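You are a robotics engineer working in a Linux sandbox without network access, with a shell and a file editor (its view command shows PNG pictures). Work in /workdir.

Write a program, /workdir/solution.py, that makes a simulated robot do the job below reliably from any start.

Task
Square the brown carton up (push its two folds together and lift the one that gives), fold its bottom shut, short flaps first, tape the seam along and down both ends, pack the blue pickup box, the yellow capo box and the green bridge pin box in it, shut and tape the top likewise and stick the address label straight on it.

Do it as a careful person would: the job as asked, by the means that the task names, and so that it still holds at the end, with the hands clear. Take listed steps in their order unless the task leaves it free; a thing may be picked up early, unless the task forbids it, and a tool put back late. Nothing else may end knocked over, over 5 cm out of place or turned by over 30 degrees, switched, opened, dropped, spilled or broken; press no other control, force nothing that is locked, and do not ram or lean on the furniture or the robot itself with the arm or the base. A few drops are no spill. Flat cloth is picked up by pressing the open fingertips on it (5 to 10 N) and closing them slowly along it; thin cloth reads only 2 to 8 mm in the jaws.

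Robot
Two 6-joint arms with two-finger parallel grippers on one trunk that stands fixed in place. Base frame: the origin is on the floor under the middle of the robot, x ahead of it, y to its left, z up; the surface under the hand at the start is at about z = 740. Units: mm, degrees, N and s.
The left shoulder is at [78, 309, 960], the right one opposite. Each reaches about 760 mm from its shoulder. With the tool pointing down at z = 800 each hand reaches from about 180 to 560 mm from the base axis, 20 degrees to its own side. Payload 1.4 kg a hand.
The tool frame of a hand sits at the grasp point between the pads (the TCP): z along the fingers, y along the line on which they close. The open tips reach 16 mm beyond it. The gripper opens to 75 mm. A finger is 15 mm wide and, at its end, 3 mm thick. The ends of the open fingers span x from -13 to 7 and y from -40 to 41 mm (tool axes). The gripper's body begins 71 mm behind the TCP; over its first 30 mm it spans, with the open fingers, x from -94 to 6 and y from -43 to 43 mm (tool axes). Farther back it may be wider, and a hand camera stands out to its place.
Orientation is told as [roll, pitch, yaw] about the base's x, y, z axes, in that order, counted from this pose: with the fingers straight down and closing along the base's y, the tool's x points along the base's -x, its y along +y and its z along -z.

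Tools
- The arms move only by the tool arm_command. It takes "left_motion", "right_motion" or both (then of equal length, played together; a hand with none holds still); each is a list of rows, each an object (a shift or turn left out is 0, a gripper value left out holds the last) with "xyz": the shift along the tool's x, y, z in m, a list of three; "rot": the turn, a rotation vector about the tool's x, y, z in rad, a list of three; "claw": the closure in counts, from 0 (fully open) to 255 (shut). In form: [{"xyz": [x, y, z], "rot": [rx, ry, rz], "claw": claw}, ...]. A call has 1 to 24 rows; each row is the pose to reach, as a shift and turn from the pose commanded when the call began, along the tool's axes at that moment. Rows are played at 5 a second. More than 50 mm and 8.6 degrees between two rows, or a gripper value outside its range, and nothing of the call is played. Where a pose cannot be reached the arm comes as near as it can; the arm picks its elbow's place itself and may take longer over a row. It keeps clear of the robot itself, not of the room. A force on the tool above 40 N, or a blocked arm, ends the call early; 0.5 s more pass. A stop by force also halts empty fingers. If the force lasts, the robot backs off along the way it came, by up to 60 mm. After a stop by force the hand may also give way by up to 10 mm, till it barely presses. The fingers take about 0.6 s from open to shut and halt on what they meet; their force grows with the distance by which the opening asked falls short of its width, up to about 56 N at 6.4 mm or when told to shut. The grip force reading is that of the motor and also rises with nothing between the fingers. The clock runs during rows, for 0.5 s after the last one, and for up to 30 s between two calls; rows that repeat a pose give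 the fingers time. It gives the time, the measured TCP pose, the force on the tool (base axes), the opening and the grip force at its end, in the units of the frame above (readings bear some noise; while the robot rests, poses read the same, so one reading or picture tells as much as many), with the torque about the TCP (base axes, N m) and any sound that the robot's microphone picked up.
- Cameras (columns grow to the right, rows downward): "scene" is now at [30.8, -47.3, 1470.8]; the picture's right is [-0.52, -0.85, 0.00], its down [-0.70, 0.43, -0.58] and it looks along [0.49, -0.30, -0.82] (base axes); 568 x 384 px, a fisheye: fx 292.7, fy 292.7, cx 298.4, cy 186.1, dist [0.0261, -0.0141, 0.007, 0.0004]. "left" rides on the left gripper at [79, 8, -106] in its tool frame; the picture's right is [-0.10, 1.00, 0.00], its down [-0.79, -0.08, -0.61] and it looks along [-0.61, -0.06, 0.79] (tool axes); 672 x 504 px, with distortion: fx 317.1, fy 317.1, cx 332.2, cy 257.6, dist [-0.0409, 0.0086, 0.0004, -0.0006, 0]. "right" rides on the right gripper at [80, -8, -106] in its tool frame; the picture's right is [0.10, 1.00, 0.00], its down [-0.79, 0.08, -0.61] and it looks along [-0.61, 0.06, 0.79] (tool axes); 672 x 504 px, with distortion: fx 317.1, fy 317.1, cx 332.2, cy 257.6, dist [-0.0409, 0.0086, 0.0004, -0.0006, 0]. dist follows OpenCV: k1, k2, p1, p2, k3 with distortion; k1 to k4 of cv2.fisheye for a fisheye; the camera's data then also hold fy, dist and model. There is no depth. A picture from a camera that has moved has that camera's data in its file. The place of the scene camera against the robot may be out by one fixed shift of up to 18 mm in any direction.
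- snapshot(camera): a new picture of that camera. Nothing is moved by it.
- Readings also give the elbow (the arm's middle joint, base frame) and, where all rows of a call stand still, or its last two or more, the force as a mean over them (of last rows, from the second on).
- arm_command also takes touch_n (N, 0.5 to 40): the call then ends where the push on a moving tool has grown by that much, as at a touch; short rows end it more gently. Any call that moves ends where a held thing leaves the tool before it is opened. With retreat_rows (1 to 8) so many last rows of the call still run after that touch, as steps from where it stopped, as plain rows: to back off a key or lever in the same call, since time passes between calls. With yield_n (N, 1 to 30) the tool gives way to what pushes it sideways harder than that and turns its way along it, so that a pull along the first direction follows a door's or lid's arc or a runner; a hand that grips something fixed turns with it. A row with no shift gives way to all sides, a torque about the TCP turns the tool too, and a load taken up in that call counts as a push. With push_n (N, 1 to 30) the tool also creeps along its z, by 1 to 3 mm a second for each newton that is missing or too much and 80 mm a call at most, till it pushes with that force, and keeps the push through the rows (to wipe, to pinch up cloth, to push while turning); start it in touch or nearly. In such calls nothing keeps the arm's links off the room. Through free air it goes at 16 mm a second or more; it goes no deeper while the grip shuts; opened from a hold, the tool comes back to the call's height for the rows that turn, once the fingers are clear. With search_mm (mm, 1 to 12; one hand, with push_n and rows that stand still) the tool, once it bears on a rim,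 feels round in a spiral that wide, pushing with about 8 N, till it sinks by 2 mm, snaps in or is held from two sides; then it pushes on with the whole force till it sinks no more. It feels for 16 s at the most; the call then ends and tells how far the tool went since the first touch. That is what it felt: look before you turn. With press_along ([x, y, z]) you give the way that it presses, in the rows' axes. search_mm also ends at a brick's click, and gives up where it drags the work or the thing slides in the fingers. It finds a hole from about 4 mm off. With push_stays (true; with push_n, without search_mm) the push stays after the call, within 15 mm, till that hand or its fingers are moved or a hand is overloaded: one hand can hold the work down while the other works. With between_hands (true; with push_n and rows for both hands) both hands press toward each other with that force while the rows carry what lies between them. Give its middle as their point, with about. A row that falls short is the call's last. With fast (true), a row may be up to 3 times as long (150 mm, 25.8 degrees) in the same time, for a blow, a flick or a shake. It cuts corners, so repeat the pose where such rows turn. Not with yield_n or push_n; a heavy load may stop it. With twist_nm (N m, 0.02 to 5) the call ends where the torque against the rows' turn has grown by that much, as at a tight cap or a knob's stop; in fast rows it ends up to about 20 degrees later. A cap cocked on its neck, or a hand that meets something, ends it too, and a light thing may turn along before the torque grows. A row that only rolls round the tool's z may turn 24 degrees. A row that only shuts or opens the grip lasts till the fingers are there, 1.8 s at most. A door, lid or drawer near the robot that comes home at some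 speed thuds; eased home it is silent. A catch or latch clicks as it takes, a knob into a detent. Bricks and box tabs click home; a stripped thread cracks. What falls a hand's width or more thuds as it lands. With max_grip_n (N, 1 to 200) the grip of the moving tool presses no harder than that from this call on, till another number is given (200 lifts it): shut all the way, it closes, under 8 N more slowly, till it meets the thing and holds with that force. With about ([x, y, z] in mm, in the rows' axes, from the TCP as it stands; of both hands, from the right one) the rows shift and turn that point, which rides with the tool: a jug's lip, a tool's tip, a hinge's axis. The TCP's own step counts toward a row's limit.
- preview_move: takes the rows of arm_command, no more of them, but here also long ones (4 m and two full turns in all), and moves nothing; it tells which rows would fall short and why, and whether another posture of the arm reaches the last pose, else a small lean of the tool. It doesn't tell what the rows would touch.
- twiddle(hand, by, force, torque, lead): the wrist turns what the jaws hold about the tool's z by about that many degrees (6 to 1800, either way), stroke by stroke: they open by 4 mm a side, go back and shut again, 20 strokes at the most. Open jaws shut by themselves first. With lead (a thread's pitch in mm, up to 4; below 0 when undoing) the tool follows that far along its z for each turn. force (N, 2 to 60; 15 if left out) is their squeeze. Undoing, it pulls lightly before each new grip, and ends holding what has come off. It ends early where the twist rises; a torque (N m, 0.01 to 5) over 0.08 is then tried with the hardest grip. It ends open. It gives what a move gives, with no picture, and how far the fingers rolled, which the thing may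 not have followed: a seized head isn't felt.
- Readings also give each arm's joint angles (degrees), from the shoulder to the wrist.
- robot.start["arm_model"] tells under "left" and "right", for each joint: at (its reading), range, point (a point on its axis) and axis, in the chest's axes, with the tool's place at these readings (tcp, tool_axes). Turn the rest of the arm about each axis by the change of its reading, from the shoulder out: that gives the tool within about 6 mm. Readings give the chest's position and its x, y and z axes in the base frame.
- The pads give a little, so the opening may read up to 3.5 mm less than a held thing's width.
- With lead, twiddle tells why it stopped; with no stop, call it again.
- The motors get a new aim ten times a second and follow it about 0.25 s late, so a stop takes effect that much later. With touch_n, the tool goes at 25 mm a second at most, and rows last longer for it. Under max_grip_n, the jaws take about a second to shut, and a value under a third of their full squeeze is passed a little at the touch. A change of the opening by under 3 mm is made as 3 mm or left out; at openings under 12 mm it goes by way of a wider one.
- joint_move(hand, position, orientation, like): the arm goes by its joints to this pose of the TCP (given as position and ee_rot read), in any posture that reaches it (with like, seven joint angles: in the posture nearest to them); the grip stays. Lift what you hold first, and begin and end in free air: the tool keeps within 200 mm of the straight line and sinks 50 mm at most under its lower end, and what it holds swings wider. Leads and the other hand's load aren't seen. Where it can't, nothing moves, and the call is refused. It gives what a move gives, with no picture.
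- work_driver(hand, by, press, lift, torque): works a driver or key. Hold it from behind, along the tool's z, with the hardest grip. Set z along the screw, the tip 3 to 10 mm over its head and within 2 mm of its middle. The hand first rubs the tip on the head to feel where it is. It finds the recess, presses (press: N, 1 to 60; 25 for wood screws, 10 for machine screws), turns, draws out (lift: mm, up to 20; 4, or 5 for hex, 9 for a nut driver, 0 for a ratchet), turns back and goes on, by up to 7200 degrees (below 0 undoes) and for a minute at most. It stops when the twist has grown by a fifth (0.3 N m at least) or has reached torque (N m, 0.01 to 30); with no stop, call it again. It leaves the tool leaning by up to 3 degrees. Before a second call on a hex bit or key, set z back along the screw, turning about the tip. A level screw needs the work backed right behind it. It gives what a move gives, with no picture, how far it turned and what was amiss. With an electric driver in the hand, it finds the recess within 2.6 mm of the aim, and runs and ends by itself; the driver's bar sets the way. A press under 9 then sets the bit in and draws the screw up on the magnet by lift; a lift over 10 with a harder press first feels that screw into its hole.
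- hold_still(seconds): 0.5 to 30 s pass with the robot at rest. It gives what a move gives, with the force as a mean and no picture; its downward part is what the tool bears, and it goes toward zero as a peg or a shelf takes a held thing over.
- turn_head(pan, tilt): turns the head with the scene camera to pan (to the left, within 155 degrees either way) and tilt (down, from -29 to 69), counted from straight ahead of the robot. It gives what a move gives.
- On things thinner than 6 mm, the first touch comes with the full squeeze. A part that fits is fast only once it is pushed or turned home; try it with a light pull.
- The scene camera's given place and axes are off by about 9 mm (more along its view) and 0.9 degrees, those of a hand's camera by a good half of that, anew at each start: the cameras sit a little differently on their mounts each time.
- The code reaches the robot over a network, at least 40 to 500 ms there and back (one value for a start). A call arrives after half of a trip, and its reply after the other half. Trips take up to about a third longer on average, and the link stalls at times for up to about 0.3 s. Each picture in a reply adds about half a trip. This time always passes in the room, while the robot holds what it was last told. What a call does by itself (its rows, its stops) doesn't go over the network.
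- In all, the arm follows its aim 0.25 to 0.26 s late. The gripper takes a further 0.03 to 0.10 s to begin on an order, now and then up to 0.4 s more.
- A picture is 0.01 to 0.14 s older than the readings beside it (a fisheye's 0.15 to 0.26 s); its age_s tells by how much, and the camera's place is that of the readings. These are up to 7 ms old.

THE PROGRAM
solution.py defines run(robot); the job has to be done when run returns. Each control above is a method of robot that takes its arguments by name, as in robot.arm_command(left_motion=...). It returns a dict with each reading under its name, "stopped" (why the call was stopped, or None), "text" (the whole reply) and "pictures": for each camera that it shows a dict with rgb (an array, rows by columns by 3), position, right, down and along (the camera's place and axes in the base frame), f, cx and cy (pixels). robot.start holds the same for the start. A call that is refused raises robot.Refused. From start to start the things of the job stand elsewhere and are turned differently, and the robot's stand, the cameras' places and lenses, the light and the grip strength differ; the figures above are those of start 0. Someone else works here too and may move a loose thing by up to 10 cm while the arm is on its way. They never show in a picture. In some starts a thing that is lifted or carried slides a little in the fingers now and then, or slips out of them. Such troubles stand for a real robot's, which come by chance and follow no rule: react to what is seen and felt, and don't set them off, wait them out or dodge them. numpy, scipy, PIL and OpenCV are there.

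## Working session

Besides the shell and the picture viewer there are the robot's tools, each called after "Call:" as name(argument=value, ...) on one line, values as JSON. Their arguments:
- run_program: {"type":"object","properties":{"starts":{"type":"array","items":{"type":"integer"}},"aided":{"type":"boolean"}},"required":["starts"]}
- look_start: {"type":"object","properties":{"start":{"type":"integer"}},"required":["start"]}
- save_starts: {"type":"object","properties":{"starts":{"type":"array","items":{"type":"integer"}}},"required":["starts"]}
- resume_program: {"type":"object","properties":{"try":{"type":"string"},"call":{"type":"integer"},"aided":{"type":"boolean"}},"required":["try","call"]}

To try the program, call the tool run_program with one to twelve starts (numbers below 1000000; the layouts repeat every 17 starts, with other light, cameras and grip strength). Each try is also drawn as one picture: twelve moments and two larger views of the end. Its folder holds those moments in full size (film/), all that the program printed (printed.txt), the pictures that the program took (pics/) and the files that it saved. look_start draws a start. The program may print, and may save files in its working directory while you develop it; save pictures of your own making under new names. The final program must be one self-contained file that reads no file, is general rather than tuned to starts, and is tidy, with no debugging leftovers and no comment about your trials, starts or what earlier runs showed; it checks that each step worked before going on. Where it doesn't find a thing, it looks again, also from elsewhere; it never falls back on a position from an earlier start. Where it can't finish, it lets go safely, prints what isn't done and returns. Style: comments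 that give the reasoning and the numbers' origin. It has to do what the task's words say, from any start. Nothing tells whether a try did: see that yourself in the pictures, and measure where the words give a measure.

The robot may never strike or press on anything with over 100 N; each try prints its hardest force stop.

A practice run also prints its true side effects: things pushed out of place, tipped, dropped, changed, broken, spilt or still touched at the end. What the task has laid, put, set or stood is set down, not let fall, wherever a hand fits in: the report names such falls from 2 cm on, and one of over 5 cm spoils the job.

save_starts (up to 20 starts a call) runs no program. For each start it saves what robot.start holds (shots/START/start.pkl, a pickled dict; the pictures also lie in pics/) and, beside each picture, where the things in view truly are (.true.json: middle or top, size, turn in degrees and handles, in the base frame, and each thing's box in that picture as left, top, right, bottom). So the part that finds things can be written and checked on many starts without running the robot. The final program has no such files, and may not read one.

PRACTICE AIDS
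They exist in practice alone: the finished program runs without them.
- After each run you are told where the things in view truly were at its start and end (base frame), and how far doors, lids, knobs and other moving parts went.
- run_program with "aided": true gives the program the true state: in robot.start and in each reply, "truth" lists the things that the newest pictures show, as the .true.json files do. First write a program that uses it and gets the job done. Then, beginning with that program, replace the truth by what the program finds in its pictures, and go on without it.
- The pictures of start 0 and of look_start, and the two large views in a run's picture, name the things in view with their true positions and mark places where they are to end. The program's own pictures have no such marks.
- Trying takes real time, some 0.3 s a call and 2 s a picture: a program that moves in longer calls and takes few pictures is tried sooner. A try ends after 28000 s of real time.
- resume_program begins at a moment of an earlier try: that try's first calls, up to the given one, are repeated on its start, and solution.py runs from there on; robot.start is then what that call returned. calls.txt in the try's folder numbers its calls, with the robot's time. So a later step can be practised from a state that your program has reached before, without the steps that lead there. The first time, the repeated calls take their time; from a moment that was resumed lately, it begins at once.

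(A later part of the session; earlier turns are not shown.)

```bash
cd /workdir; cat src/a_core.py src/d_carton.py
```

```text
import collections
import functools
import itertools
import pickle  #dev

import cv2
import numpy as np
from scipy.optimize import least_squares
from scipy.spatial.distance import cdist
from scipy.spatial.transform import Rotation

X, Y, Z = np.eye(3)
NONE = np.zeros(3)
TABLE = 740.0


class Trouble(Exception):
    """A step did not come off, and going on would do harm."""


class Unreachable(Trouble):
    """No posture of the arm can do a step from where the things are."""


# ---------------------------------------------------------------- geometry

def unit(v):
    return np.asarray(v, float) / np.linalg.norm(v)


def cosd(a):
    return np.cos(np.radians(a))


def sind(a):
    return np.sin(np.radians(a))


def atan2d(y, x):
    return np.degrees(np.arctan2(y, x))


def wrap(a, period=360):
    return (a + period / 2) % period - period / 2


def rot_x(a):
    c, s = cosd(a), sind(a)
    return np.array([[1, 0, 0], [0, c, -s], [0, s, c]])


def rot_y(a):
    c, s = cosd(a), sind(a)
    return np.array([[c, 0, s], [0, 1, 0], [-s, 0, c]])


def rot_z(a):
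    c, s = cosd(a), sind(a)
    return np.array([[c, -s, 0], [s, c, 0], [0, 0, 1]])


def turn(vector):
    """The rotation about a vector by its length in degrees."""
    return cv2.Rodrigues(np.radians(np.asarray(vector, float)))[0]


def turn_of(R):
    return np.degrees(Rotation.from_matrix(R).as_rotvec())


def rpy(roll, pitch, yaw):
    """Tool axes for the robot's roll, pitch and yaw (all 0: fingers down)."""
    return rot_z(yaw) @ rot_y(pitch) @ rot_x(roll) @ np.diag([-1.0, 1.0, -1.0])


def axes(z, x):
    """Axes with this z, and with x as near the given one as can be."""
    z = unit(z)
    x = unit(x - z * (z @ x))
    return np.column_stack([x, np.cross(z, x), z])


def cross_matrix(v):
    return np.cross(np.eye(3), v[..., None, :])


# -------------------------------------------------------------------- arms

# Lengths in mm, from robot.start["arm_model"] and matched to the pose readings.
UPPER_ARM, FOREARM, WRIST_LINK = 264.0, np.array([245.0, 0, 60]), 74.0
WRIST_TO_TCP = np.array([44.0, 0, 166.3])           # in tool axes
TOOL_IN_WRIST = np.array([[0, 0, 1.0], [0, 1, 0], [-1, 0, 0]])
JOINT_LOW = np.array([-148, -88, 2, -88, 2, -118.0])
JOINT_HIGH = np.array([173, 118, 175, 88, 178, 118.0])
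JOINT_LOW[2] = 20       # the elbow is straight at 14 degrees, and near there the arm is hard to steer
# The joints are springs (N m/rad: torque read over lag) with dry friction, which leaves
# each of them short of its aim by this many degrees.
JOINT_SPRING = np.array([80, 80, 80, 10, 10, 10.0])
JOINT_STICK = np.array([0.2, 0.62, 0.56, 0.42, 0.48, 0.36])
MOST_LEAD = 110.0   # an arm that stays about 120 mm short of its command counts as blocked
TIP = 16.0          # the fingertips reach so far beyond the TCP
OPEN = 75.0


class Pose:
    """A place of the tool, with what it is to exert there: a force (N) and a moment (N m)."""

    def __init__(self, p, R, force=NONE, moment=NONE):
        self.p, self.R = np.array(p, float), R
        self.force, self.moment = np.array(force, float), np.array(moment, float)

    def shifted(self, by):
        return Pose(self.p + by, self.R, self.force, self.moment)

    def pushing(self, force, at=None):
        """The same place with one more force, which acts at the given point."""
        lever = NONE if at is None else (at - self.p) / 1000
        return Pose(self.p, self.R, self.force + force, self.moment + np.cross(lever, force))

    def toward(self, other, t):
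        R = self.R @ turn(t * turn_of(self.R.T @ other.R))
        return Pose(self.p + t * (other.p - self.p), R, self.force + t * (other.force - self.force),
                    self.moment + t * (other.moment - self.moment))

    def apart(self, other):
        return np.linalg.norm(other.p - self.p), np.linalg.norm(turn_of(self.R.T @ other.R))


def tip_at(point, R):
    return Pose(point - TIP * R[:, 2], R)


class Arm:
    """One arm: its geometry, its errors as calibrated, and what it was last told."""

    def __init__(self, name):
        self.name, self.side = name, 1 if name == "right" else -1
        self.base = np.array([60.0, -300 * self.side, 960])
        self.offset, self.shift = np.zeros(6), np.zeros(3)      # true = read + these
        self.camera = None                  # the hand camera's place and axes in the tool frame
        self.q = self.width = None          # joints and opening as read
        self.told = None                    # the commanded pose, from which the rows count
        self.goal = None                    # where the tool is meant to be, truly
        self.heading, self.trim = np.zeros(6), np.zeros(6)
        self.load = None                    # balls (x, y, z, radius) round what the hand carries
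        self.weight, self.weight_at = 0.0, NONE     # its weight (N), and where that acts, in the tool frame

    def chain(self, q):
        """Points on the six joint axes, the axes, and the tool's pose, for ideal joints."""
        R = rot_z(self.side * q[0])
        points, along = [self.base, self.base + 20 * R[:, 0]], [self.side * Z, R[:, 1]]
        for angle, link in ((q[1], UPPER_ARM * Z), (q[2] - 90, FOREARM), (q[3], WRIST_LINK * X)):
            R = R @ rot_y(angle)
            points.append(points[-1] + R @ link)
            along.append(R[:, 1])
        along[-1] = -self.side * R[:, 2]
        R = R @ rot_z(-self.side * (q[4] - 90))
        points.append(points[-1])
        along.append(self.side * R[:, 0])
        R = R @ rot_x(self.side * q[5]) @ TOOL_IN_WRIST
        return np.array(points), np.array(along), Pose(points[-1] + R @ WRIST_TO_TCP, R)

    def solve(self, p, R):
        """Ideal joints for a pose, elbow up; far outside the limits where it is out of reach."""
        wrist = p - R @ WRIST_TO_TCP - self.base
        yaw = atan2d(wrist[1], wrist[0])
        M = rot_z(-yaw) @ R @ TOOL_IN_WRIST.T
        swing, dip = np.degrees(np.arcsin(np.clip(M[1, 0], -1, 1))), atan2d(-M[2, 0], M[0, 0])
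        M = rot_z(-swing) @ rot_y(-dip) @ M
        out = np.hypot(wrist[0], wrist[1]) - 20 - WRIST_LINK * cosd(dip)
        up = wrist[2] + WRIST_LINK * sind(dip)
        span = np.hypot(out, up)
        cosine = (UPPER_ARM ** 2 + span ** 2 - FOREARM @ FOREARM) / (2 * UPPER_ARM * span)
        if abs(cosine) > 1:
            return JOINT_HIGH + 30 + 100 * (abs(cosine) - 1)
        shoulder = 90 - atan2d(up, out) - np.degrees(np.arccos(cosine))
        forearm = atan2d(FOREARM[2], FOREARM[0]) - atan2d(up - UPPER_ARM * cosd(shoulder),
                                                          out - UPPER_ARM * sind(shoulder))
        return np.array([self.side * yaw, shoulder, forearm - shoulder + 90, dip - forearm,
                         90 - self.side * swing, self.side * atan2d(M[2, 1], M[1, 1])])

    def pose_at(self, q):
        """The tool's true pose where the joints read q."""
        return self.chain(q + self.offset)[2].shifted(self.shift)

    def joints_for(self, pose):
        """What the joints read when the tool is truly at this pose."""
        return self.solve(pose.p - self.shift, pose.R) - self.offset

    @property
    def pose(self):
        return self.pose_at(self.q)

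    def jacobian(self, q):
        points, along, tool = self.chain(q)
        return np.hstack([np.cross(along, (tool.p - points) / 1000), along]).T

    def wind_up(self, pose, q):
        """How far the joints must be told beyond q for their springs to bear the load and exert the pose's push."""
        if self.weight:
            pose = pose.pushing(self.weight * Z, pose.p + pose.R @ self.weight_at)
        if not (pose.force.any() or pose.moment.any()):
            return np.zeros(6)
        jacobian = self.jacobian(q)
        wound = jacobian.T @ np.r_[pose.force, pose.moment] / JOINT_SPRING
        return np.degrees(wound) * min(1, MOST_LEAD / (1e-9 + 1000 * np.linalg.norm(jacobian[:3] @ wound)))

    def force_at(self, point):
        """The force that the tool exerts at a point, from how far the joints lag behind their command."""
        idle = self.wind_up(self.pose, self.q)
        lag = self.solve(self.told.p, self.told.R) - self.q - JOINT_STICK * self.heading - self.trim - idle
        per_newton = np.column_stack([self.wind_up(self.pose.pushing(axis, point), self.q) - idle for axis in np.eye(3)])
        return np.linalg.lstsq(per_newton / JOINT_STICK[:, None], lag / JOINT_STICK, rcond=None)[0]

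    def room(self, pose):
        """Degrees left to the nearest joint limit, at the pose and at the command for it."""
        q = self.joints_for(pose)
        both = np.array([q, q + self.wind_up(pose, q)])
        return min((both - JOINT_LOW).min(), (JOINT_HIGH - both).min())

    def command_for(self, pose):
        """The pose to command so that the tool comes to this one, with its load and friction."""
        q = self.joints_for(pose)
        step = q - self.joints_for(self.goal)
        self.heading = np.clip(self.heading + step / 0.15, -1, 1)
        self.goal = pose
        q = q + self.wind_up(pose, q) + JOINT_STICK * self.heading + self.trim
        return self.chain(np.clip(q, JOINT_LOW + 0.3, JOINT_HIGH - 0.3))[2]

    def line(self, poses, speed, spin=35.0):
        """Rows from the present goal straight through the poses, at so many mm and degrees a second."""
        rows, last = [], self.goal
        for pose in poses:
            mm, degrees = last.apart(pose)
            newtons = np.linalg.norm(pose.force - last.force)
            n = int(np.ceil(max(5 * mm / speed, 5 * degrees / spin, newtons / 2.5, 1e-6)))
            rows += [last.toward(pose, (i + 1) / n) for i in range(n)]
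            last = pose
        return rows

    def swing(self, first, last, step=38.0, angle=7.0):
        """Rows from one pose to another with all joints turning evenly."""
        a, b = self.joints_for(first), self.joints_for(last)
        probe = [self.pose_at(a + (b - a) * t) for t in np.linspace(0, 1, 9)]
        gaps = np.array([p.apart(q) for p, q in zip(probe, probe[1:])]).max(0)
        n = int(np.ceil(8 * max(gaps[0] / step, gaps[1] / angle, 1e-6)))
        rows = []
        for t in np.arange(1, n + 1) / n:
            at, load = self.pose_at(a + (b - a) * t), first.toward(last, t)
            rows.append(Pose(at.p, at.R, load.force, load.moment))
        return rows


def claw(width):
    return int(np.clip(round(255 * (1 - width / OPEN)), 0, 255))


class Body:
    """The robot, moved in true poses."""

    def __init__(self, robot):
        self.robot = robot
        self.left, self.right = self.arms = Arm("left"), Arm("right")
        self.head = (NONE, np.eye(3))       # the scene camera's error, in its own axes
        self.greys = {}                     # each camera's colour cast and brightness
        self.heard = []
        self.take(robot.start)
        self.start_afresh()
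        self.adrift = False                 # whether the commanded poses are known only roughly

    def take(self, reply):
        self.reply = reply
        for arm in self.arms:
            read = Pose(reply[arm.name + "_position"], rpy(*reply[arm.name + "_ee_rot"]))
            arm.q, arm.width = arm.solve(read.p, read.R), reply[arm.name + "_grip_width"]
        for line in reply["text"].splitlines():
            if line.startswith("heard: "):
                self.heard += line[7:].split(", ")

    def start_afresh(self):
        """At the start and after any stop, both arms count their rows from where they are read."""
        self.adrift = True
        for arm in self.arms:
            arm.told, arm.goal = arm.chain(arm.q)[2], arm.pose
            arm.heading, arm.trim = np.zeros(6), np.zeros(6)

    def pin_down(self):
        """Makes the commanded poses certain again by giving them outright; for hands in free air."""
        for arm in self.arms if self.adrift else ():
            position, angles = self.reply[arm.name + "_position"], self.reply[arm.name + "_ee_rot"]
            self.take(self.robot.joint_move(hand=arm.name, position=list(position), orientation=list(angles),
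                                            like=list(self.reply[arm.name + "_joint angles"])))
            DEV.note('pinned', arm.name, arm.told.p - position, arm.chain(arm.q)[2].p - position)  #dev
            arm.told, arm.goal = Pose(position, rpy(*angles)), arm.pose
        self.adrift = False

    def play(self, paths, widths=None, **options):
        """Plays a list of poses for each arm, together."""
        for arm, path in paths.items():
            if min(arm.room(pose) for pose in path) < -2:
                DEV.note('dry', 'unreachable', [(i, len(path), p.p, arm.joints_for(p).round()) for i, p in enumerate(path) if arm.room(p) < -2][::3])  #dev
                raise Unreachable(f"the {arm.name} arm cannot reach")
        aims = [{arm: arm.command_for(path[min(i, len(path) - 1)]) for arm, path in paths.items()}
                for i in range(max(map(len, paths.values())))]
        while aims:
            aims = self.send(aims, widths or {}, options)

    def send(self, aims, widths, options):
        """Makes one call toward the aims, which are poses to command, and returns those that are left."""
        last, motions = {arm: arm.told for arm in aims[0]}, collections.defaultdict(list)
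        for _ in range(24):
            mm, degrees = np.max([last[arm].apart(aim) for arm, aim in aims[0].items()], 0)
            parts = int(max(mm / 48, degrees / 8.3)) + 1        # a row may be 50 mm and 8.6 degrees
            last = {arm: last[arm].toward(aim, 1 / parts) for arm, aim in aims[0].items()}
            for arm, pose in last.items():
                motions[arm.name + "_motion"].append(
                    {"xyz": (arm.told.R.T @ (pose.p - arm.told.p) / 1000).tolist(),
                     "rot": np.radians(turn_of(arm.told.R.T @ pose.R)).tolist(),
                     **({"claw": claw(widths[arm])} if arm in widths else {})})
            aims = aims[parts == 1:]
            if not aims:
                break
        self.take(self.robot.arm_command(**motions, **options))
        for arm, pose in last.items():
            arm.told = pose
        DEV.moved(self, last)  #dev
        stopped = self.reply["stopped"]
        if stopped and "left the tool" in stopped and all(arm.load is None for arm in last):
            # A flap has slid from between the fingers, which does no harm.
            wanted, self.adrift = {arm: arm.told for arm in self.arms}, True
            for arm in self.arms:
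                arm.told = arm.chain(arm.q)[2]
            return [wanted] + [{**wanted, **aim} for aim in aims]
        if stopped or "out of reach" in self.reply["text"]:
            self.start_afresh()
            for arm in () if stopped else self.arms:
                # The command is now some way short of a row. The motors' torque tells about where.
                wrench = np.r_[self.reply[arm.name + "_contact_force"], self.reply[arm.name + "_wrist_torque"]]
                arm.told = arm.chain(arm.q - np.degrees(arm.jacobian(arm.q).T @ wrench / JOINT_SPRING))[2]
            raise Trouble(stopped or "an arm fell short")
        return aims

    def move(self, goals, speed=150.0, spin=35.0, widths=None, **options):
        """Moves arms in straight lines, each to a pose or through a list of them."""
        paths = {arm: arm.line(goal if isinstance(goal, list) else [goal], speed, spin)
                 for arm, goal in goals.items()}
        self.play(paths, widths, **options)

    def settle(self, *arms, within=1.2):
        """Takes out what the joints still lack of their goals; for tools that touch nothing."""
        for attempt in range(5):
            off = [arm for arm in arms if max(np.array(arm.pose.apart(arm.goal)) * [1, 2]) > within]
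            if not off:
                break
            for arm in off if attempt else ():      # the first time, they may only be late
                error = arm.joints_for(arm.goal) - arm.q
                worth = abs(error) > 0.08
                # A joint that overshot has to cross its whole friction band first.
                arm.trim += worth * error * np.where(error * arm.heading > 0, 1.0, 0.4)
                arm.heading = np.where(worth, np.sign(error), arm.heading)
            self.play({arm: [arm.goal] * 2 for arm in off})

    def grip(self, widths, **options):
        self.play({arm: [arm.goal] * 4 for arm in widths}, widths, **options)

    def look(self, camera):
        picture = self.robot.snapshot(camera=camera)
        DEV.looked(self, camera, picture)  #dev
        return View(picture["pictures"][camera], self, camera)


# ------------------------------------------------------------------ the carton

CARD = 3.5
LONG, WIDE, TALL = 220.0, 150.0, 101.5      # inside; the folds hinge at the inner faces
FLAP = 74.7
FACE = (TALL + CARD) / 2    # from the middle to a shut end
LYING, UPRIGHT, ON_BACK, BOTTOM_UP = 0, 90, 180, 270     # its roll about its length; it comes lying on its front
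LEG = 55.0                  # the tape runs so far down the ends; the leaflet shows about 50 mm


class Carton:
    """The carton in its own axes: x along its length to the right, y from its bottom to its top.

    Its origin is the middle of the front wall's inner face, and z points from there into it.
    square is the angle of the folds: 0 when flat, 90 when squared up.
    """
    SIDES = ("front", "right", "back", "left")

    def __init__(self, p, R, square, flaps=None):
        self.p, self.R, self.square = np.array(p, float), R, square
        self.flaps = dict(flaps or {(side, end): 0.0 for side in self.SIDES for end in (-1, 1)})

    def at(self, x=0.0, y=0.0, z=0.0):
        return self.p + self.R @ [x, y, z]

    @property
    def middle(self):
        return self.at(x=WIDE / 2 * cosd(self.square), z=WIDE / 2 * sind(self.square))

    def moved(self, middle, R):
        return Carton(middle - R @ self.R.T @ (self.middle - self.p), R, self.square, self.flaps)

    def folded(self, square, fixed="front"):
        """The carton with its folds at another angle, and one long wall where it was."""
        shift = self.wall(fixed).p - Carton(self.p, self.R, square).wall(fixed).p
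        return Carton(self.p + shift, self.R, square, self.flaps)

    def bent(self, flaps):
        return Carton(self.p, self.R, self.square, {**self.flaps, **flaps})

    @property
    def upper_end(self):
        return 1 if self.R[2, 1] > 0 else -1

    @property
    def way(self):
        """The direction of the seams, to the left."""
        return self.R[:, 0] * np.sign(self.R[1, 0])

    @property
    def near_side(self):
        return "front" if self.R[0, 2] > 0 else "back"

    @property
    def far_side(self):
        return "back" if self.R[0, 2] > 0 else "front"

    def wall(self, side):
        """A wall as a block: x along it, y to the top, z inward."""
        c, s = WIDE * cosd(self.square), WIDE * sind(self.square)
        x, z, angle, length = {"front": (0, 0, 0, LONG), "back": (c, s, 180, LONG),
                               "right": (c / 2 + LONG / 2, s / 2, self.square, WIDE),
                               "left": (c / 2 - LONG / 2, s / 2, self.square + 180, WIDE)}[side]
        R = self.R @ rot_y(-angle)
        return Block(self.at(x=x, z=z) - CARD / 2 * R[:, 2], R, [length, TALL, CARD])

    def flap(self, side, end, angle=None):
        """A flap (end -1: at the bottom, 1: at the top) as a block in the axes of its wall."""
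        wall = self.wall(side)
        R = wall.R @ rot_x(end * (self.flaps[side, end] if angle is None else angle))
        hinge = wall.at(y=end * (TALL / 2 - (0 if side in ("front", "back") else CARD)))    # short ones lie deeper
        return Block(hinge + end * FLAP / 2 * R[:, 1], R, [2 * wall.half[0] - 2 * CARD, FLAP, CARD])

    def blocks(self, without=()):
        return [self.wall(side) for side in self.SIDES] + [self.flap(*key) for key in self.flaps if key not in without]

    @property
    def lowest(self):
        return min(block.p[2] - abs(block.R[2]) @ block.half for block in self.blocks())

    @property
    def roll(self):
        """LYING, BOTTOM_UP, ON_BACK or UPRIGHT."""
        return 90 * round(atan2d(self.R[2, 1], self.R[2, 2]) / 90) % 360

    def set_down(self, middle, R, above=0.0):
        """The carton standing on the table with these axes, its middle over the given point."""
        middle = np.array([middle[0], middle[1], 0.0])
        return self.moved(middle + (TABLE + above - self.moved(middle, R).lowest) * Z, R)

    def placed(self, x, y, yaw, roll=None):
        return self.set_down((x, y), rot_z(yaw) @ rot_x(self.roll if roll is None else roll))

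    def way_to(self, goal, steps):
        """The carton as it turns and shifts evenly to the goal, always on the table."""
        poses = (Pose(self.middle, self.R).toward(Pose(goal.middle, goal.R), t) for t in np.linspace(0, 1, steps + 1))
        return [self.set_down(pose.p, pose.R) for pose in poses]
```

```bash
cd /workdir; cat src/f_carton.py
```

```text
# ------------------------------------------------------ work on the carton

# Where the carton stands for each kind of work: the ys and yaws for Bench.spot. Elsewhere a wrist comes
# to its limit, or an arm too near the other one.
FOR_SHORT_FLAPS = (-180, -165, -130), (-88, -88, -86)
FOR_LONG_FLAPS = (-260, -240, -210), (-90, -88, -84)
FOR_PACKING = (-225, -225, -215), (-82, -82, -82)
FOR_TAPE = (-215, -215, -215), (-70, -60, -54)
SLANTS = (22, 15, 8, 0, -8)


def pinching(arm, flap, end, slant, along, depth, back=0):
    """The pose at which a hand holds a long flap: coming from its own side, slanted to the flap's edge."""
    inward, u = -end * flap.R[:, 1], flap.R[:, 0] * arm.side * np.sign(flap.R[1, 0])
    return Pose(flap.p - (along + 10 * back) * u + (depth - FLAP / 2 - back * (depth + 22)) * inward,
                axes(cosd(slant) * u + sind(slant) * inward, cosd(slant) * inward - sind(slant) * u))


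def by_corner(arm, carton, side, angle, force, back, slant):
    """The pose at which a hand holds an upper long flap by its corner, and presses down 64 mm inside the wall."""
    end, wall = carton.upper_end, carton.wall(side)
    pose = pinching(arm, carton.flap(side, end, angle), end, slant, LONG / 2 - 14 + 42 * back, 12)
    return pose.pushing(-force * Z, pose.p + (64 - (pose.p - wall.p) @ wall.R[:, 2]) * wall.R[:, 2])


def off_place(carton, goal):
    """How far the carton is from the goal, in mm; a degree counts as three."""
    return max(np.linalg.norm((carton.middle - goal.middle)[:2]), 3 * abs(yaw_of(carton.R) - yaw_of(goal.R)))


class Folder(Bench):
    """The steps that square, turn and fold the carton."""

    @property
    def weight(self):
        """Of the carton with what is in it (N)."""
        return 1.0 + 1.3 * len(self.packed)

    def square_up(self):
        """Pushes the folds together, lifts the right one, and bends it far over: a crease gives back 50 degrees."""
        body, left, right = self.body, self.left, self.right
        u, start = self.carton.R[:, 0], max(2, min(self.carton.square, 80))

        def at(angle):
            """The carton on its way up; it is pushed to the right to make room for the left hand."""
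            return Carton(self.carton.p + 85 * u * np.clip((angle - 88) / 4, 0, 1), self.carton.R, angle)

        def hold(angle, force, y, roll, R):
            # The flat carton opens only if it is pushed below the hinge of its left fold, 3.5 mm above the table.
            # So the jaws are open at first, and just the thin end of the lower finger meets the fold.
            R = R @ rpy(-np.interp(angle, (88, 92), (roll, 57)), 0, 0)
            out, up = (np.interp(angle, (70, 88), span) for span in ((0, 6), (0, 25)))
            edge = at(angle).at(-LONG / 2 - 2 - out - 7.5 * abs(u @ R[:, 0]), y, up - CARD / 2 + 7.5 * abs(R[2, 0]))
            down = np.interp(angle, (55, 70), (7, 0)) * (force > 0)     # planted on the table, it stands firm
            return tip_at(edge + jaws(angle) / 2 * np.sign(R[2, 1]) * R[:, 1], R).pushing(force * u - down * Z, edge)

        def jaws(angle):
            return 60 * (angle < 21)        # from there on, the upper finger would be in the wall's way

        def lead(angle, force, y, R):
            # The fold lies against the side of the right fingers, 18 mm up, where they are 10 mm from
            # their middle; from 110 degrees on, their tip bears on the wall.
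            depth = np.clip(angle / 5, 4, 18)
            out = CARD + 3 + depth * max(0.385, -cosd(angle) / sind(angle))
            tip = at(angle).at(LONG / 2 + WIDE * cosd(angle) + out, y, WIDE * sind(angle) - depth)
            along = unit(at(angle).at(-LONG / 2, y) - tip) - np.clip((angle - 100) / 50, 0, 1) * Z
            return tip_at(tip, R).pushing(force * unit(along), tip)

        near = {a: self.around(at(a)) for a in (2, 46, 88, 92, 135)}
        shape, options = self.shape(left, 0), []
        for y, roll, pitch, yaw in itertools.product((0, -25, 25, -42, 42), (30, 35, 42, 50), (0, 8, 16, 24), (0, 12, -12, 25, 38)):
            way = (y, roll, self.carton.R @ rot_z(90 + yaw) @ rot_y(-pitch))
            stations = [(hold(22, 0, *way).shifted(-8 * u), near[2]), (hold(46, 30, *way), near[88]), (hold(92, 6, *way), near[92])]
            # Pitched, the finger's end must lead with its lower corner.
            cost = abs(y) / 300 + pitch / (100 if yaw > 0 else 20) + abs(yaw) / 100 + abs(roll - 35) / 40
            options.append((cost, shape, stations, way))
        by_left = best_of(options, "hold the left fold")
        options = []
        for pitch, yaw in itertools.product((0, 15, 28, -12), (0, 15, -15)):
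            way = (by_left[0], self.carton.R @ rot_z(90 + yaw) @ rpy(0, -pitch, 0))
            stations = [(lead(a, f, *way), near[a]) for a, f in ((2, 30), (46, 10), (88, 5), (92, 5), (135, 8))]
            options.append((abs(pitch) / 100 + abs(yaw) / 100, self.shape(right, 0), stations, way))
        by_right = best_of(options, "lead the right fold")

        def beside(up):
            return {left: hold(start, 0, *by_left).shifted(-8 * u + up * Z), right: lead(start, 0, *by_right).shifted(10 * u + up * Z)}

        def push(*steps):
            """Goes through (angle, force) steps, each but the first with the number of rows that it takes."""
            rows = [row for a, b in zip(steps, steps[1:]) for row in np.linspace(a[:2], b[:2], b[2] + 1)[1:]]
            body.play({left: [hold(a, f, *by_left) for a, f in rows], right: [lead(a, f, *by_right) for a, f in rows]},
                      {left: jaws(steps[-1][0])})

        def span():
            return np.linalg.norm(right.pose.p + TIP * right.pose.R[:, 2] - self.carton.at(-LONG / 2, by_left[0]))

        self.approach(lambda: beside(30), {left: jaws(start), right: 0})
        self.expected = at(92).folded(85)
        body.move(beside(3), speed=30)
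        body.settle(left, right, within=2)
        # The left finger comes down on the table first, lest it pass over the thin fold.
        body.move({left: hold(min(start, 50), 0, *by_left).shifted(-4 * u - 2 * Z).pushing(-5 * Z)}, speed=15)
        body.move({right: lead(start, 2, *by_right)}, speed=15)
        if start < 12:
            push((start, 2), (start, 10, 4), (11, 13, 5), (11, 13, 2))
            flat_span = span()
            for force in (26, 31, 35):      # it takes 18 N or more to get the folds off dead centre
                push((11, 13), (13, force, 7), (13, force, 2), (20, 20, 3))
                DEV.note('   ', force, round(span() - flat_span, 1))  #dev
                push((22, 18), (22, 18, 3), (36, 13, 5), (36, 13, 1))
                DEV.note('   ', force, round(span() - flat_span, 1))  #dev
                if span() < flat_span - 10:     # open to 36 degrees, the folds are 17 mm nearer
                    break
                push((36, 13), (22, 13, 5))
                push((20, 13), (20, 13, 3), (11, 13, 4))
            else:
                raise Trouble("the carton does not open")
            push((36, 13), (54, 6, 6), (88, 3, 12), (88, 3, 2))
        else:
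            push((max(start, 22), 2), (max(start, 22), 6, 3), (max(start, 54), 5, 8), (88, 3, 12), (88, 3, 2))
        body.settle(left, within=6)     # on the table, the fingertip would jam as it pushes on
        push((88, 3), (92, 3, 9), (120, 4, 10), (137, 5, 7), (137, 8, 4), (132, 3, 4), (92, 0, 10))
        body.move({left: left.goal.shifted(-25 * u + 15 * Z), right: right.goal.shifted(40 * u + 10 * Z)}, speed=60)

    # ---------------------------------------------------------------- turning

    def slide(self, goal):
        """Moves the carton over the table between the fingertips, low down, where they don't skew it."""
        body, sense = self.body, np.sign(turn_of(goal.R @ self.carton.R.T)[2])
        way = self.carton.way_to(goal, 12)
        near = [(carton, self.around(carton)) for carton in way[::4]]

        def press(arm, carton, gap, lean, aside, follow, spin):
            wall = carton.wall(arm.name)
            spot = wall.at(z=-CARD / 2) + wall.R[:, :2] @ (-np.round(wall.R[2, :2]) * (wall.half[:2] - 32))
            spot = spot + 32 * sense * arm.side * np.cross(Z, carton.R[:, 0])       # off the middle, to turn it
            u = rot_z(aside) @ (follow * carton.R[:, 0] + (1 - follow) * way[6].R[:, 0])
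            return touching(spot, wall.R[:, 2], leaning(-arm.side * u, lean, np.cross(u, Z)) @ rot_z(spin)).shifted(-gap * wall.R[:, 2])

        hows = {}
        for arm in body.arms:
            shape = self.shape(arm, 0)
            hows[arm] = best_of([(abs(how[0] - 32) / 60 + abs(how[1]) / 100 + (1 - how[2]) / 10 + abs(how[3]) / 200, shape,
                                  [(press(arm, carton, 0, *how), around) for carton, around in near] +
                                  [(press(arm, carton, 15, *how), around) for carton, around in (near[0], near[-1])], how)
                                 for how in itertools.product((26, 32, 40, 50, 62), (0, 15, -15, 30, -30, -45), (1, 0.5, 0), (0, 45, -45))],
                                "slide the carton")
        self.approach(lambda: {arm: press(arm, self.carton, 15, *how) for arm, how in hows.items()}, dict.fromkeys(hows, 0))
        self.expected = goal = self.carton.set_down(goal.middle, goal.R)
        way = self.carton.way_to(goal, 8 + int(off_place(self.carton, goal) / 12))
        body.move({arm: press(arm, way[0], -5, *how) for arm, how in hows.items()}, speed=30)
        body.play({arm: [press(arm, carton, -5, *how).pushing(1.5 * self.weight * carton.wall(arm.name).R[:, 2])
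                         for carton in way[:1] * 2 + way + way[-1:]] for arm, how in hows.items()})
        body.move({arm: press(arm, goal, 15, *how) for arm, how in hows.items()}, speed=40)

    def stand_up(self, may_slide):
        """Takes the lying carton by the upper flap of its bottom, and rolls it over onto its top flaps.

        The flap's crease would not bear the carton, so its far edge stays on the table all the way. Where
        the hand can't get at the flap, the carton is only slid to a better place.
        """
        body, arm, key = self.body, self.left, ("back", -1)
        goal = self.spot(self.carton.placed(0, 0, 0, BOTTOM_UP), *FOR_SHORT_FLAPS)
        bends = np.interp(range(25), (0, 16, 24), (25, 25, 0))      # the hand leads by what the crease gives

        def grasp(carton, bend, back, slant, along):
            flap, u = carton.flap(*key, -bend), carton.R[:, 0]
            inward = flap.R[:, 1]
            return Pose(flap.p + along * u + (18 - FLAP / 2 - 40 * back) * inward - back * 10 * u,
                        axes(cosd(slant) * u + sind(slant) * inward, inward))

        def entry(carton, back, *how):
            return Pose(grasp(carton, -carton.flaps[key], back, *how).p, grasp(carton, bends[0], back, *how).R)

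        options, shape, things = [], self.shape(arm, 30), self.things()
        places = [self.carton.placed(goal.middle[0] + dx, goal.middle[1] + dy, yaw)
                  for dx in (-25, 0, 25) for dy in (-20, 15) for yaw in (-108, -98, -88)] if may_slide else []
        for first in [self.carton] + places:
            way = first.way_to(goal, 6)
            near = [self.around(carton, [key]) for carton in way]
            cost = off_place(first, self.carton) / 2000 + 0.3 * (first is not self.carton)
            cost += np.linalg.norm((first.middle - goal.middle)[:2]) / 400
            cost += max(0, 10 - min(room_between(carton.blocks(), things) for carton in way)) / 8
            for how in itertools.product((22, 30, 40, 50), (0, -20, -40)):
                stations = [(entry(first, back, *how), near[0]) for back in (1, 0)] + [(grasp(goal, 0, 1, *how), near[-1])]
                stations += [(grasp(carton, bend, 0, *how), around) for carton, bend, around in zip(way, bends[::4], near)]
                options.append((cost + abs(how[1] + 20) / 150 + abs(how[0] - 30) / 60, shape, stations, (first, *how)))
        while True:
            first, *how = best_of(options, "stand the carton up")
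            if first is self.carton:
                break
            try:
                return self.slide(first)
            except Unreachable:
                options = [option for option in options if option[-1][0] is not first]
        self.approach(lambda: {arm: entry(self.carton, 1, *how)}, {arm: 40})
        body.move({arm: entry(self.carton, 0, *how)}, speed=50)
        body.move({arm: grasp(self.carton, bends[0], 0, *how)}, speed=30, widths={arm: 0})
        self.seize(arm, "flap", 1.2, 6)
        self.expected = goal = self.carton.set_down(goal.middle, goal.R)
        body.play({arm: [grasp(carton, bend, 0, *how).pushing(0.6 * Z) for carton, bend in zip(self.carton.way_to(goal, 24), bends)]})
        body.move({arm: [grasp(goal, 0, 0, *how)] * 3})
        body.grip({arm: 24})
        body.move({arm: grasp(goal, 0, 1, *how)}, speed=60)

    def tip_over(self, toward):
        """Turns the carton a quarter about its length, on the shortest way toward the given roll.

        The fingertips squeeze its ends 6 cm off its middle of mass, on the side that is to come up, so it
        swings round by its own weight as they lift it.
        """
        body, force = self.body, 5.0
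        roll = self.carton.roll + (90 if (toward - self.carton.roll) % 360 == 90 else -90)
        goal = self.spot(self.carton.placed(0, 0, 0, toward), *(FOR_PACKING if self.taped else FOR_SHORT_FLAPS))
        yaw = yaw_of(goal.R) if roll % 180 else (yaw_of(goal.R) + yaw_of(self.carton.R)) / 2
        goal = self.carton.placed(*goal.middle[:2], yaw, roll)
        pivot = goal.R[2, 1:] * [48, 60] - self.carton.R[2, 1:] * [32, 8]
        near = [(carton, self.around(carton)) for carton in self.carton.way_to(goal, 3)]

        def press(arm, carton, gap, lean, aside, spin):
            inward = -arm.side * carton.R[:, 0]
            spot = carton.middle + carton.R @ [arm.side * (LONG / 2 + CARD), *pivot]
            R = leaning(rot_z(aside) @ inward, lean, np.cross(carton.R[:, 0], Z)) @ rot_z(spin)
            return touching(spot, inward, R).shifted(-gap * inward)

        hows = {}
        for arm in body.arms:
            shape = self.shape(arm, 0)
            hows[arm] = best_of([(abs(how[0] - 45) / 60 + abs(abs(how[1]) - 15) / 100 + abs(how[2]) / 300, shape,
                                  [(press(arm, carton, 0, *how), around) for carton, around in near] +
                                  [(press(arm, carton, 15, *how), around) for carton, around in (near[0], near[-1])], how)
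                                 for how in itertools.product((32, 40, 50, 60), (0, 15, -15, 30, -30, -40, -50), (0, 30, -30))],
                                "turn the carton")
        self.approach(lambda: {arm: press(arm, self.carton, 15, *how) for arm, how in hows.items()}, dict.fromkeys(hows, 0))
        self.expected, first = goal, self.carton
        steps = [(first, 0, newtons) for newtons in np.linspace(0, force, 5)]
        steps += [(carton, lift, force) for carton, lift in zip(first.way_to(goal, 24), np.interp(range(25), (0, 8, 18, 24), (0, 8, 8, 0)))]
        steps += [(goal, -3, newtons) for newtons in np.linspace(force, 0, 6)]
        body.move({arm: press(arm, first, -2, *how) for arm, how in hows.items()}, speed=30)
        body.play({arm: [press(arm, carton, -2, *how).shifted(lift * Z).pushing(-newtons * arm.side * carton.R[:, 0] + 0.06 * lift * Z)
                         for carton, lift, newtons in steps] for arm, how in hows.items()})
        body.move({arm: press(arm, goal, 15, *how) for arm, how in hows.items()}, speed=40)

    # ---------------------------------------------------------------- folding

    def drag(self, arm, grasp, goal):
        """Moves the carton to the goal by a flap. grasp gives the hand's pose for any place of the carton."""
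        goal = self.carton.set_down(goal.middle, goal.R)
        if off_place(self.carton, goal) > 12:
            self.expected = goal
            lift = self.weight / 3 * Z      # lightened, it drags less on the soft arm
            self.body.move({arm: [grasp(carton).pushing(lift) for carton in self.carton.way_to(goal, 4)] + [grasp(goal)]}, speed=40, spin=15)
            self.body.settle(arm, within=4)
            self.carton = goal

    def fold_short(self, arm):
        """Folds the short flap on this arm's side, while the other hand holds the near long flap.

        As long as the carton is a mere tube, a push anywhere but right beside the held wall would shear it.
        """
        body, other, end, held = self.body, self.other(arm), self.carton.upper_end, self.carton.near_side
        key, shape, holder = (held, end), self.shape(arm, 0), self.shape(other, 30)
        goal = self.spot(self.carton, *FOR_SHORT_FLAPS)
        later = self.spot_for_long_flaps(self.carton) if arm is self.left else goal

        def grasp(carton, hold, back=0):
            return pinching(other, carton.flap(*key), end, *hold, 18, back)

        def bent(carton, angle):
            return carton.folded(np.interp(angle, (0, 25), (carton.square, 89)), held).bent({(arm.name, end): angle})

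        def on_flap(carton, angle, force, lean, pitch, spin):
            inward, near = -arm.side * carton.R[:, 0], -carton.wall(held).R[:, 2]
            flap, late = bent(carton, angle).flap(arm.name, end), np.interp(angle, (55, 100), (0, 1))
            lean = np.interp(angle, (100, 135), (lean, min(0.7 * lean, 25)))
            R = axes(np.tan(np.radians([lean, pitch])) @ [inward, -near] - Z, near) @ rot_z(-late * spin * arm.side)
            beside = max((35 if self.taped else 11) + np.tan(np.radians(pitch)) * (FLAP + 4 - 62 * cosd(angle)),
                         np.interp(angle + 12 * arm.side, (45, 100, 120, 150), (0, 90, 90, 65)))
            spot = flap.at(x=np.sign(flap.R[:, 0] @ near) * (WIDE / 2 - beside), y=end * (62 - FLAP / 2), z=-CARD / 2)
            return touching(spot, flap.R[:, 2], R).pushing(force * flap.R[:, 2], spot)

        def pushes(carton, holds):
            """The options for the pushing hand, with each of these (cost, hold) of the other one."""
            angles = (-18, 15, 45, 70, 90, 115, 135, 147)
            ways = {how: [on_flap(carton, a, 5 * (a > 0), *how) for a in angles]
                    for how in itertools.product((5, 15, 25, 35, 44), (0, 4, 8, 12, 18, 24), (90, 70, 110))}
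            for cost, hold in holds:
                near = [self.around(bent(carton, max(a, 0)), other=(self.shape(other, 3), grasp(carton, hold))) for a in angles]
                for how, way in ways.items():
                    yield cost + abs(how[0] - 15) / 80 + how[1] / 30 + abs(how[2] - 90) / 200, shape, list(zip(way, near)), (hold, how)

        def push(poses):
            body.play({arm: poses, other: [holding.pushing(-pose.force * [1, 1, 0], pose.p) for pose in poses]})
            DEV.watched(self, 'push', arm)  #dev

        places, holds = [(carton, self.around(carton, [key])) for carton in (self.carton, goal, later)], []
        for hold in itertools.product((22, 30, 38, 45, 55, 65, 72, 80, 90), (50, 70, 88, 97)):
            found = ease(holder, [(grasp(carton, hold, back), around) for carton, around in places for back in (0, 1)], 0)
            if found > 0:
                holds.append((0.6 * (1 - found) + abs(hold[0] - 45) / 100 + abs((70 if arm is self.right else 88) - hold[1]) / 60, hold))
        hold, _ = best_of(pushes(goal, sorted(holds)[:5]), "fold a short flap")
        self.approach(lambda: {other: grasp(self.carton, hold, 1)}, {other: 34})
        body.move({other: grasp(self.carton, hold)}, speed=60)
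        self.seize(other, "flap", 1.2, 6)
        self.drag(other, lambda carton: grasp(carton, hold), goal)
        holding, start = other.goal, self.carton.flaps[arm.name, end]
        _, how = best_of(pushes(self.carton, [(0, hold)]), "fold a short flap", -1)
        self.approach(lambda: {arm: on_flap(self.carton, start - 18, 0, *how)}, {arm: 0})
        carton, self.expected = self.carton, bent(self.carton, 85)
        push([on_flap(carton, a, np.interp(a - start, (0, 35), (1, 5.5)), *how) for a in np.arange(start - 14, 86, 4.5)])
        # The flap's corners catch on the rim unless the carton is square within 3 degrees. So the finger
        # lets up, which frees it of its friction, and rocks the carton through square as it comes down again.
        squaring = -unit(arm.side * carton.R[:, 2] + (1 if held == "front" else -1) * carton.R[:, 0])
        for bias in (0, 2, -2, 3):
            push([on_flap(carton, a, np.interp(a, (60, 85), (0.5, 4)), *how) for a in (80, 70, 62, 62, 70, 80, 88)])
            push([on_flap(carton, a, 4, *how).pushing((bias + n) * squaring)
                  for a, n in zip(range(91, 120, 3), (1, 2, 2, 0, -2, -2, 0, 2, 1, 0))])
            DEV.note('      depth', round(arm.pose.p[2] - on_flap(carton, 90, 0, *how).p[2]))  #dev
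            if arm.pose.p[2] < on_flap(carton, 106, 0, *how).p[2]:
                push([on_flap(carton, a, 5, *how) for a in (*range(120, 150, 5), 148, 148)])
                break
        push([on_flap(carton, a, np.interp(a, (80, 145), (0, 4)), *how) for a in (135, 120, 110, 100, 90, 80, 70)[bias != 0:]])
        body.move({arm: arm.goal.shifted(30 * Z)})
        self.carton = self.expected
        if arm is self.left:
            self.travel({arm: lookout(arm)}, exact=False)
            self.drag(other, lambda carton: grasp(carton, hold), later)
        body.grip({other: 30})
        body.move({other: grasp(self.carton, hold, 1)}, speed=60)

    def crease(self, side):
        """Squeezes a folded short flap against its wall, so that it stays down by itself.

        A crease keeps about half of its greatest bend. The jaws stand astride the wall, so the carton
        feels no push.
        """
        body, arm, end = self.body, self.right, self.carton.upper_end
        key = (side, end)

        def astride(depth, gap, width, lean, across):
            wall = self.carton.wall(side)
            far, hinge = wall.R[:, 0] * np.sign(wall.R[0, 0]), self.carton.flap(*key, 0).at(y=-end * FLAP / 2)
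            return tip_at(hinge + across * far - depth * Z + (width / 2 - CARD / 2 - gap) * wall.R[:, 2], leaning(far, lean, -far))

        shape, around = self.shape(arm, 52), self.around(without=[key])
        how = best_of([(how[0] / 100 + abs(how[1]) / 200, shape,
                        [(astride(depth, 5, 52, *how), around) for depth in (-50, 30)] + [(astride(30, 0, 10, *how), around)], how)
                       for how in itertools.product((0, 8, 16, 24), range(-30, 31, 10))], "crease a flap")
        self.approach(lambda: {arm: astride(-50, 6, 52, *how)}, {arm: 52})
        self.expected = self.carton.bent({key: 92})
        body.move({arm: [astride(depth, 6, 52, *how).pushing(-force * Z) for depth, force in ((-25, 0), (0, 7), (15, 7), (30, 6))]}, speed=35)
        DEV.watched(self, 'astride', arm)  #dev
        if arm.pose.p[2] > arm.goal.p[2] + 20:
            raise Trouble("the fingers don't get down astride the wall")
        for width, force in ((36, 4), (14, 3)):
            body.move({arm: astride(30, 0, width, *how).pushing(-force * Z)}, speed=20, widths={arm: width})
        body.move({arm: astride(30, 6, 52, *how).pushing(-2 * Z)}, speed=40, widths={arm: 52})
        body.move({arm: astride(-40, 6, 52, *how)}, speed=60)

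    def spot_for_long_flaps(self, carton, without=()):
        shape, bare = self.shape(self.left, 30), Obstacles([])

        def hardship(carton):
            return 1 - min(max(ease(shape, [(by_corner(self.left, carton, side, *step, slant), bare)
                                            for step in ((88, 8, 0), (52, 0, 1), (0, 0, 1))], -1) for slant in SLANTS)
                           for side in ("front", "back"))
        return self.spot(carton, *FOR_LONG_FLAPS, hardship, without)

    def fold_long(self, side):
        """Takes a long flap by its left corner and rolls it down. By the near one, it then drags the carton to be taped.

        The crease yields at 0.5 N m, which would tip the carton over. Pressed down with 8 N, 6 cm
        inside the wall, the carton stands firm, and the table takes all of the load.
        """
        body, arm, end = self.body, self.left, self.carton.upper_end
        key = (side, end)
        goal = self.spot(self.carton, *FOR_TAPE) if side == self.carton.near_side else self.carton

        def grasp(carton, *how):
            return by_corner(arm, carton, side, *how)

        shape, before, after = self.shape(arm, 30), self.around(without=[key]), self.around(goal, [key])
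        slant = best_of([(abs(slant - 22) / 120, shape,
                          [(grasp(self.carton, *step, slant), before) for step in ((None, 0, 1), (None, 0, 0), (35, 8, 0), (55, 8, 0))] +
                          [(grasp(self.carton, 88, 8, 0, slant), Obstacles([]))] + [(grasp(goal, 50, 0, back, slant), after) for back in (0, 1)],
                          slant) for slant in SLANTS], "hold a long flap")
        self.approach(lambda: {arm: grasp(self.carton, None, 0, 1, slant)}, {arm: 34})
        body.move({arm: grasp(self.carton, None, 0, 0, slant)}, speed=50)
        self.seize(arm, "flap", 1.2, 6)
        first = self.carton.flaps[key]
        self.carton = self.carton.bent({key: 48})
        body.play({arm: [grasp(self.carton, a, min(8, 1 + (a - first) / 4), 0, slant) for a in (*np.arange(first + 5, 87, 5), 88, 88, 88)]})
        DEV.watched(self, 'rolled', arm)  #dev
        body.play({arm: [grasp(self.carton, a, max(0, a - 54) / 4, 0, slant) for a in (*range(80, 54, -5), 52, 52)]})
        if side == self.carton.near_side:
            self.drag(arm, lambda carton: grasp(carton, 52, 0, 0, slant), goal)
        body.grip({arm: 30})
        body.move({arm: grasp(self.carton, 50, 0, 1, slant)}, speed=60)
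```

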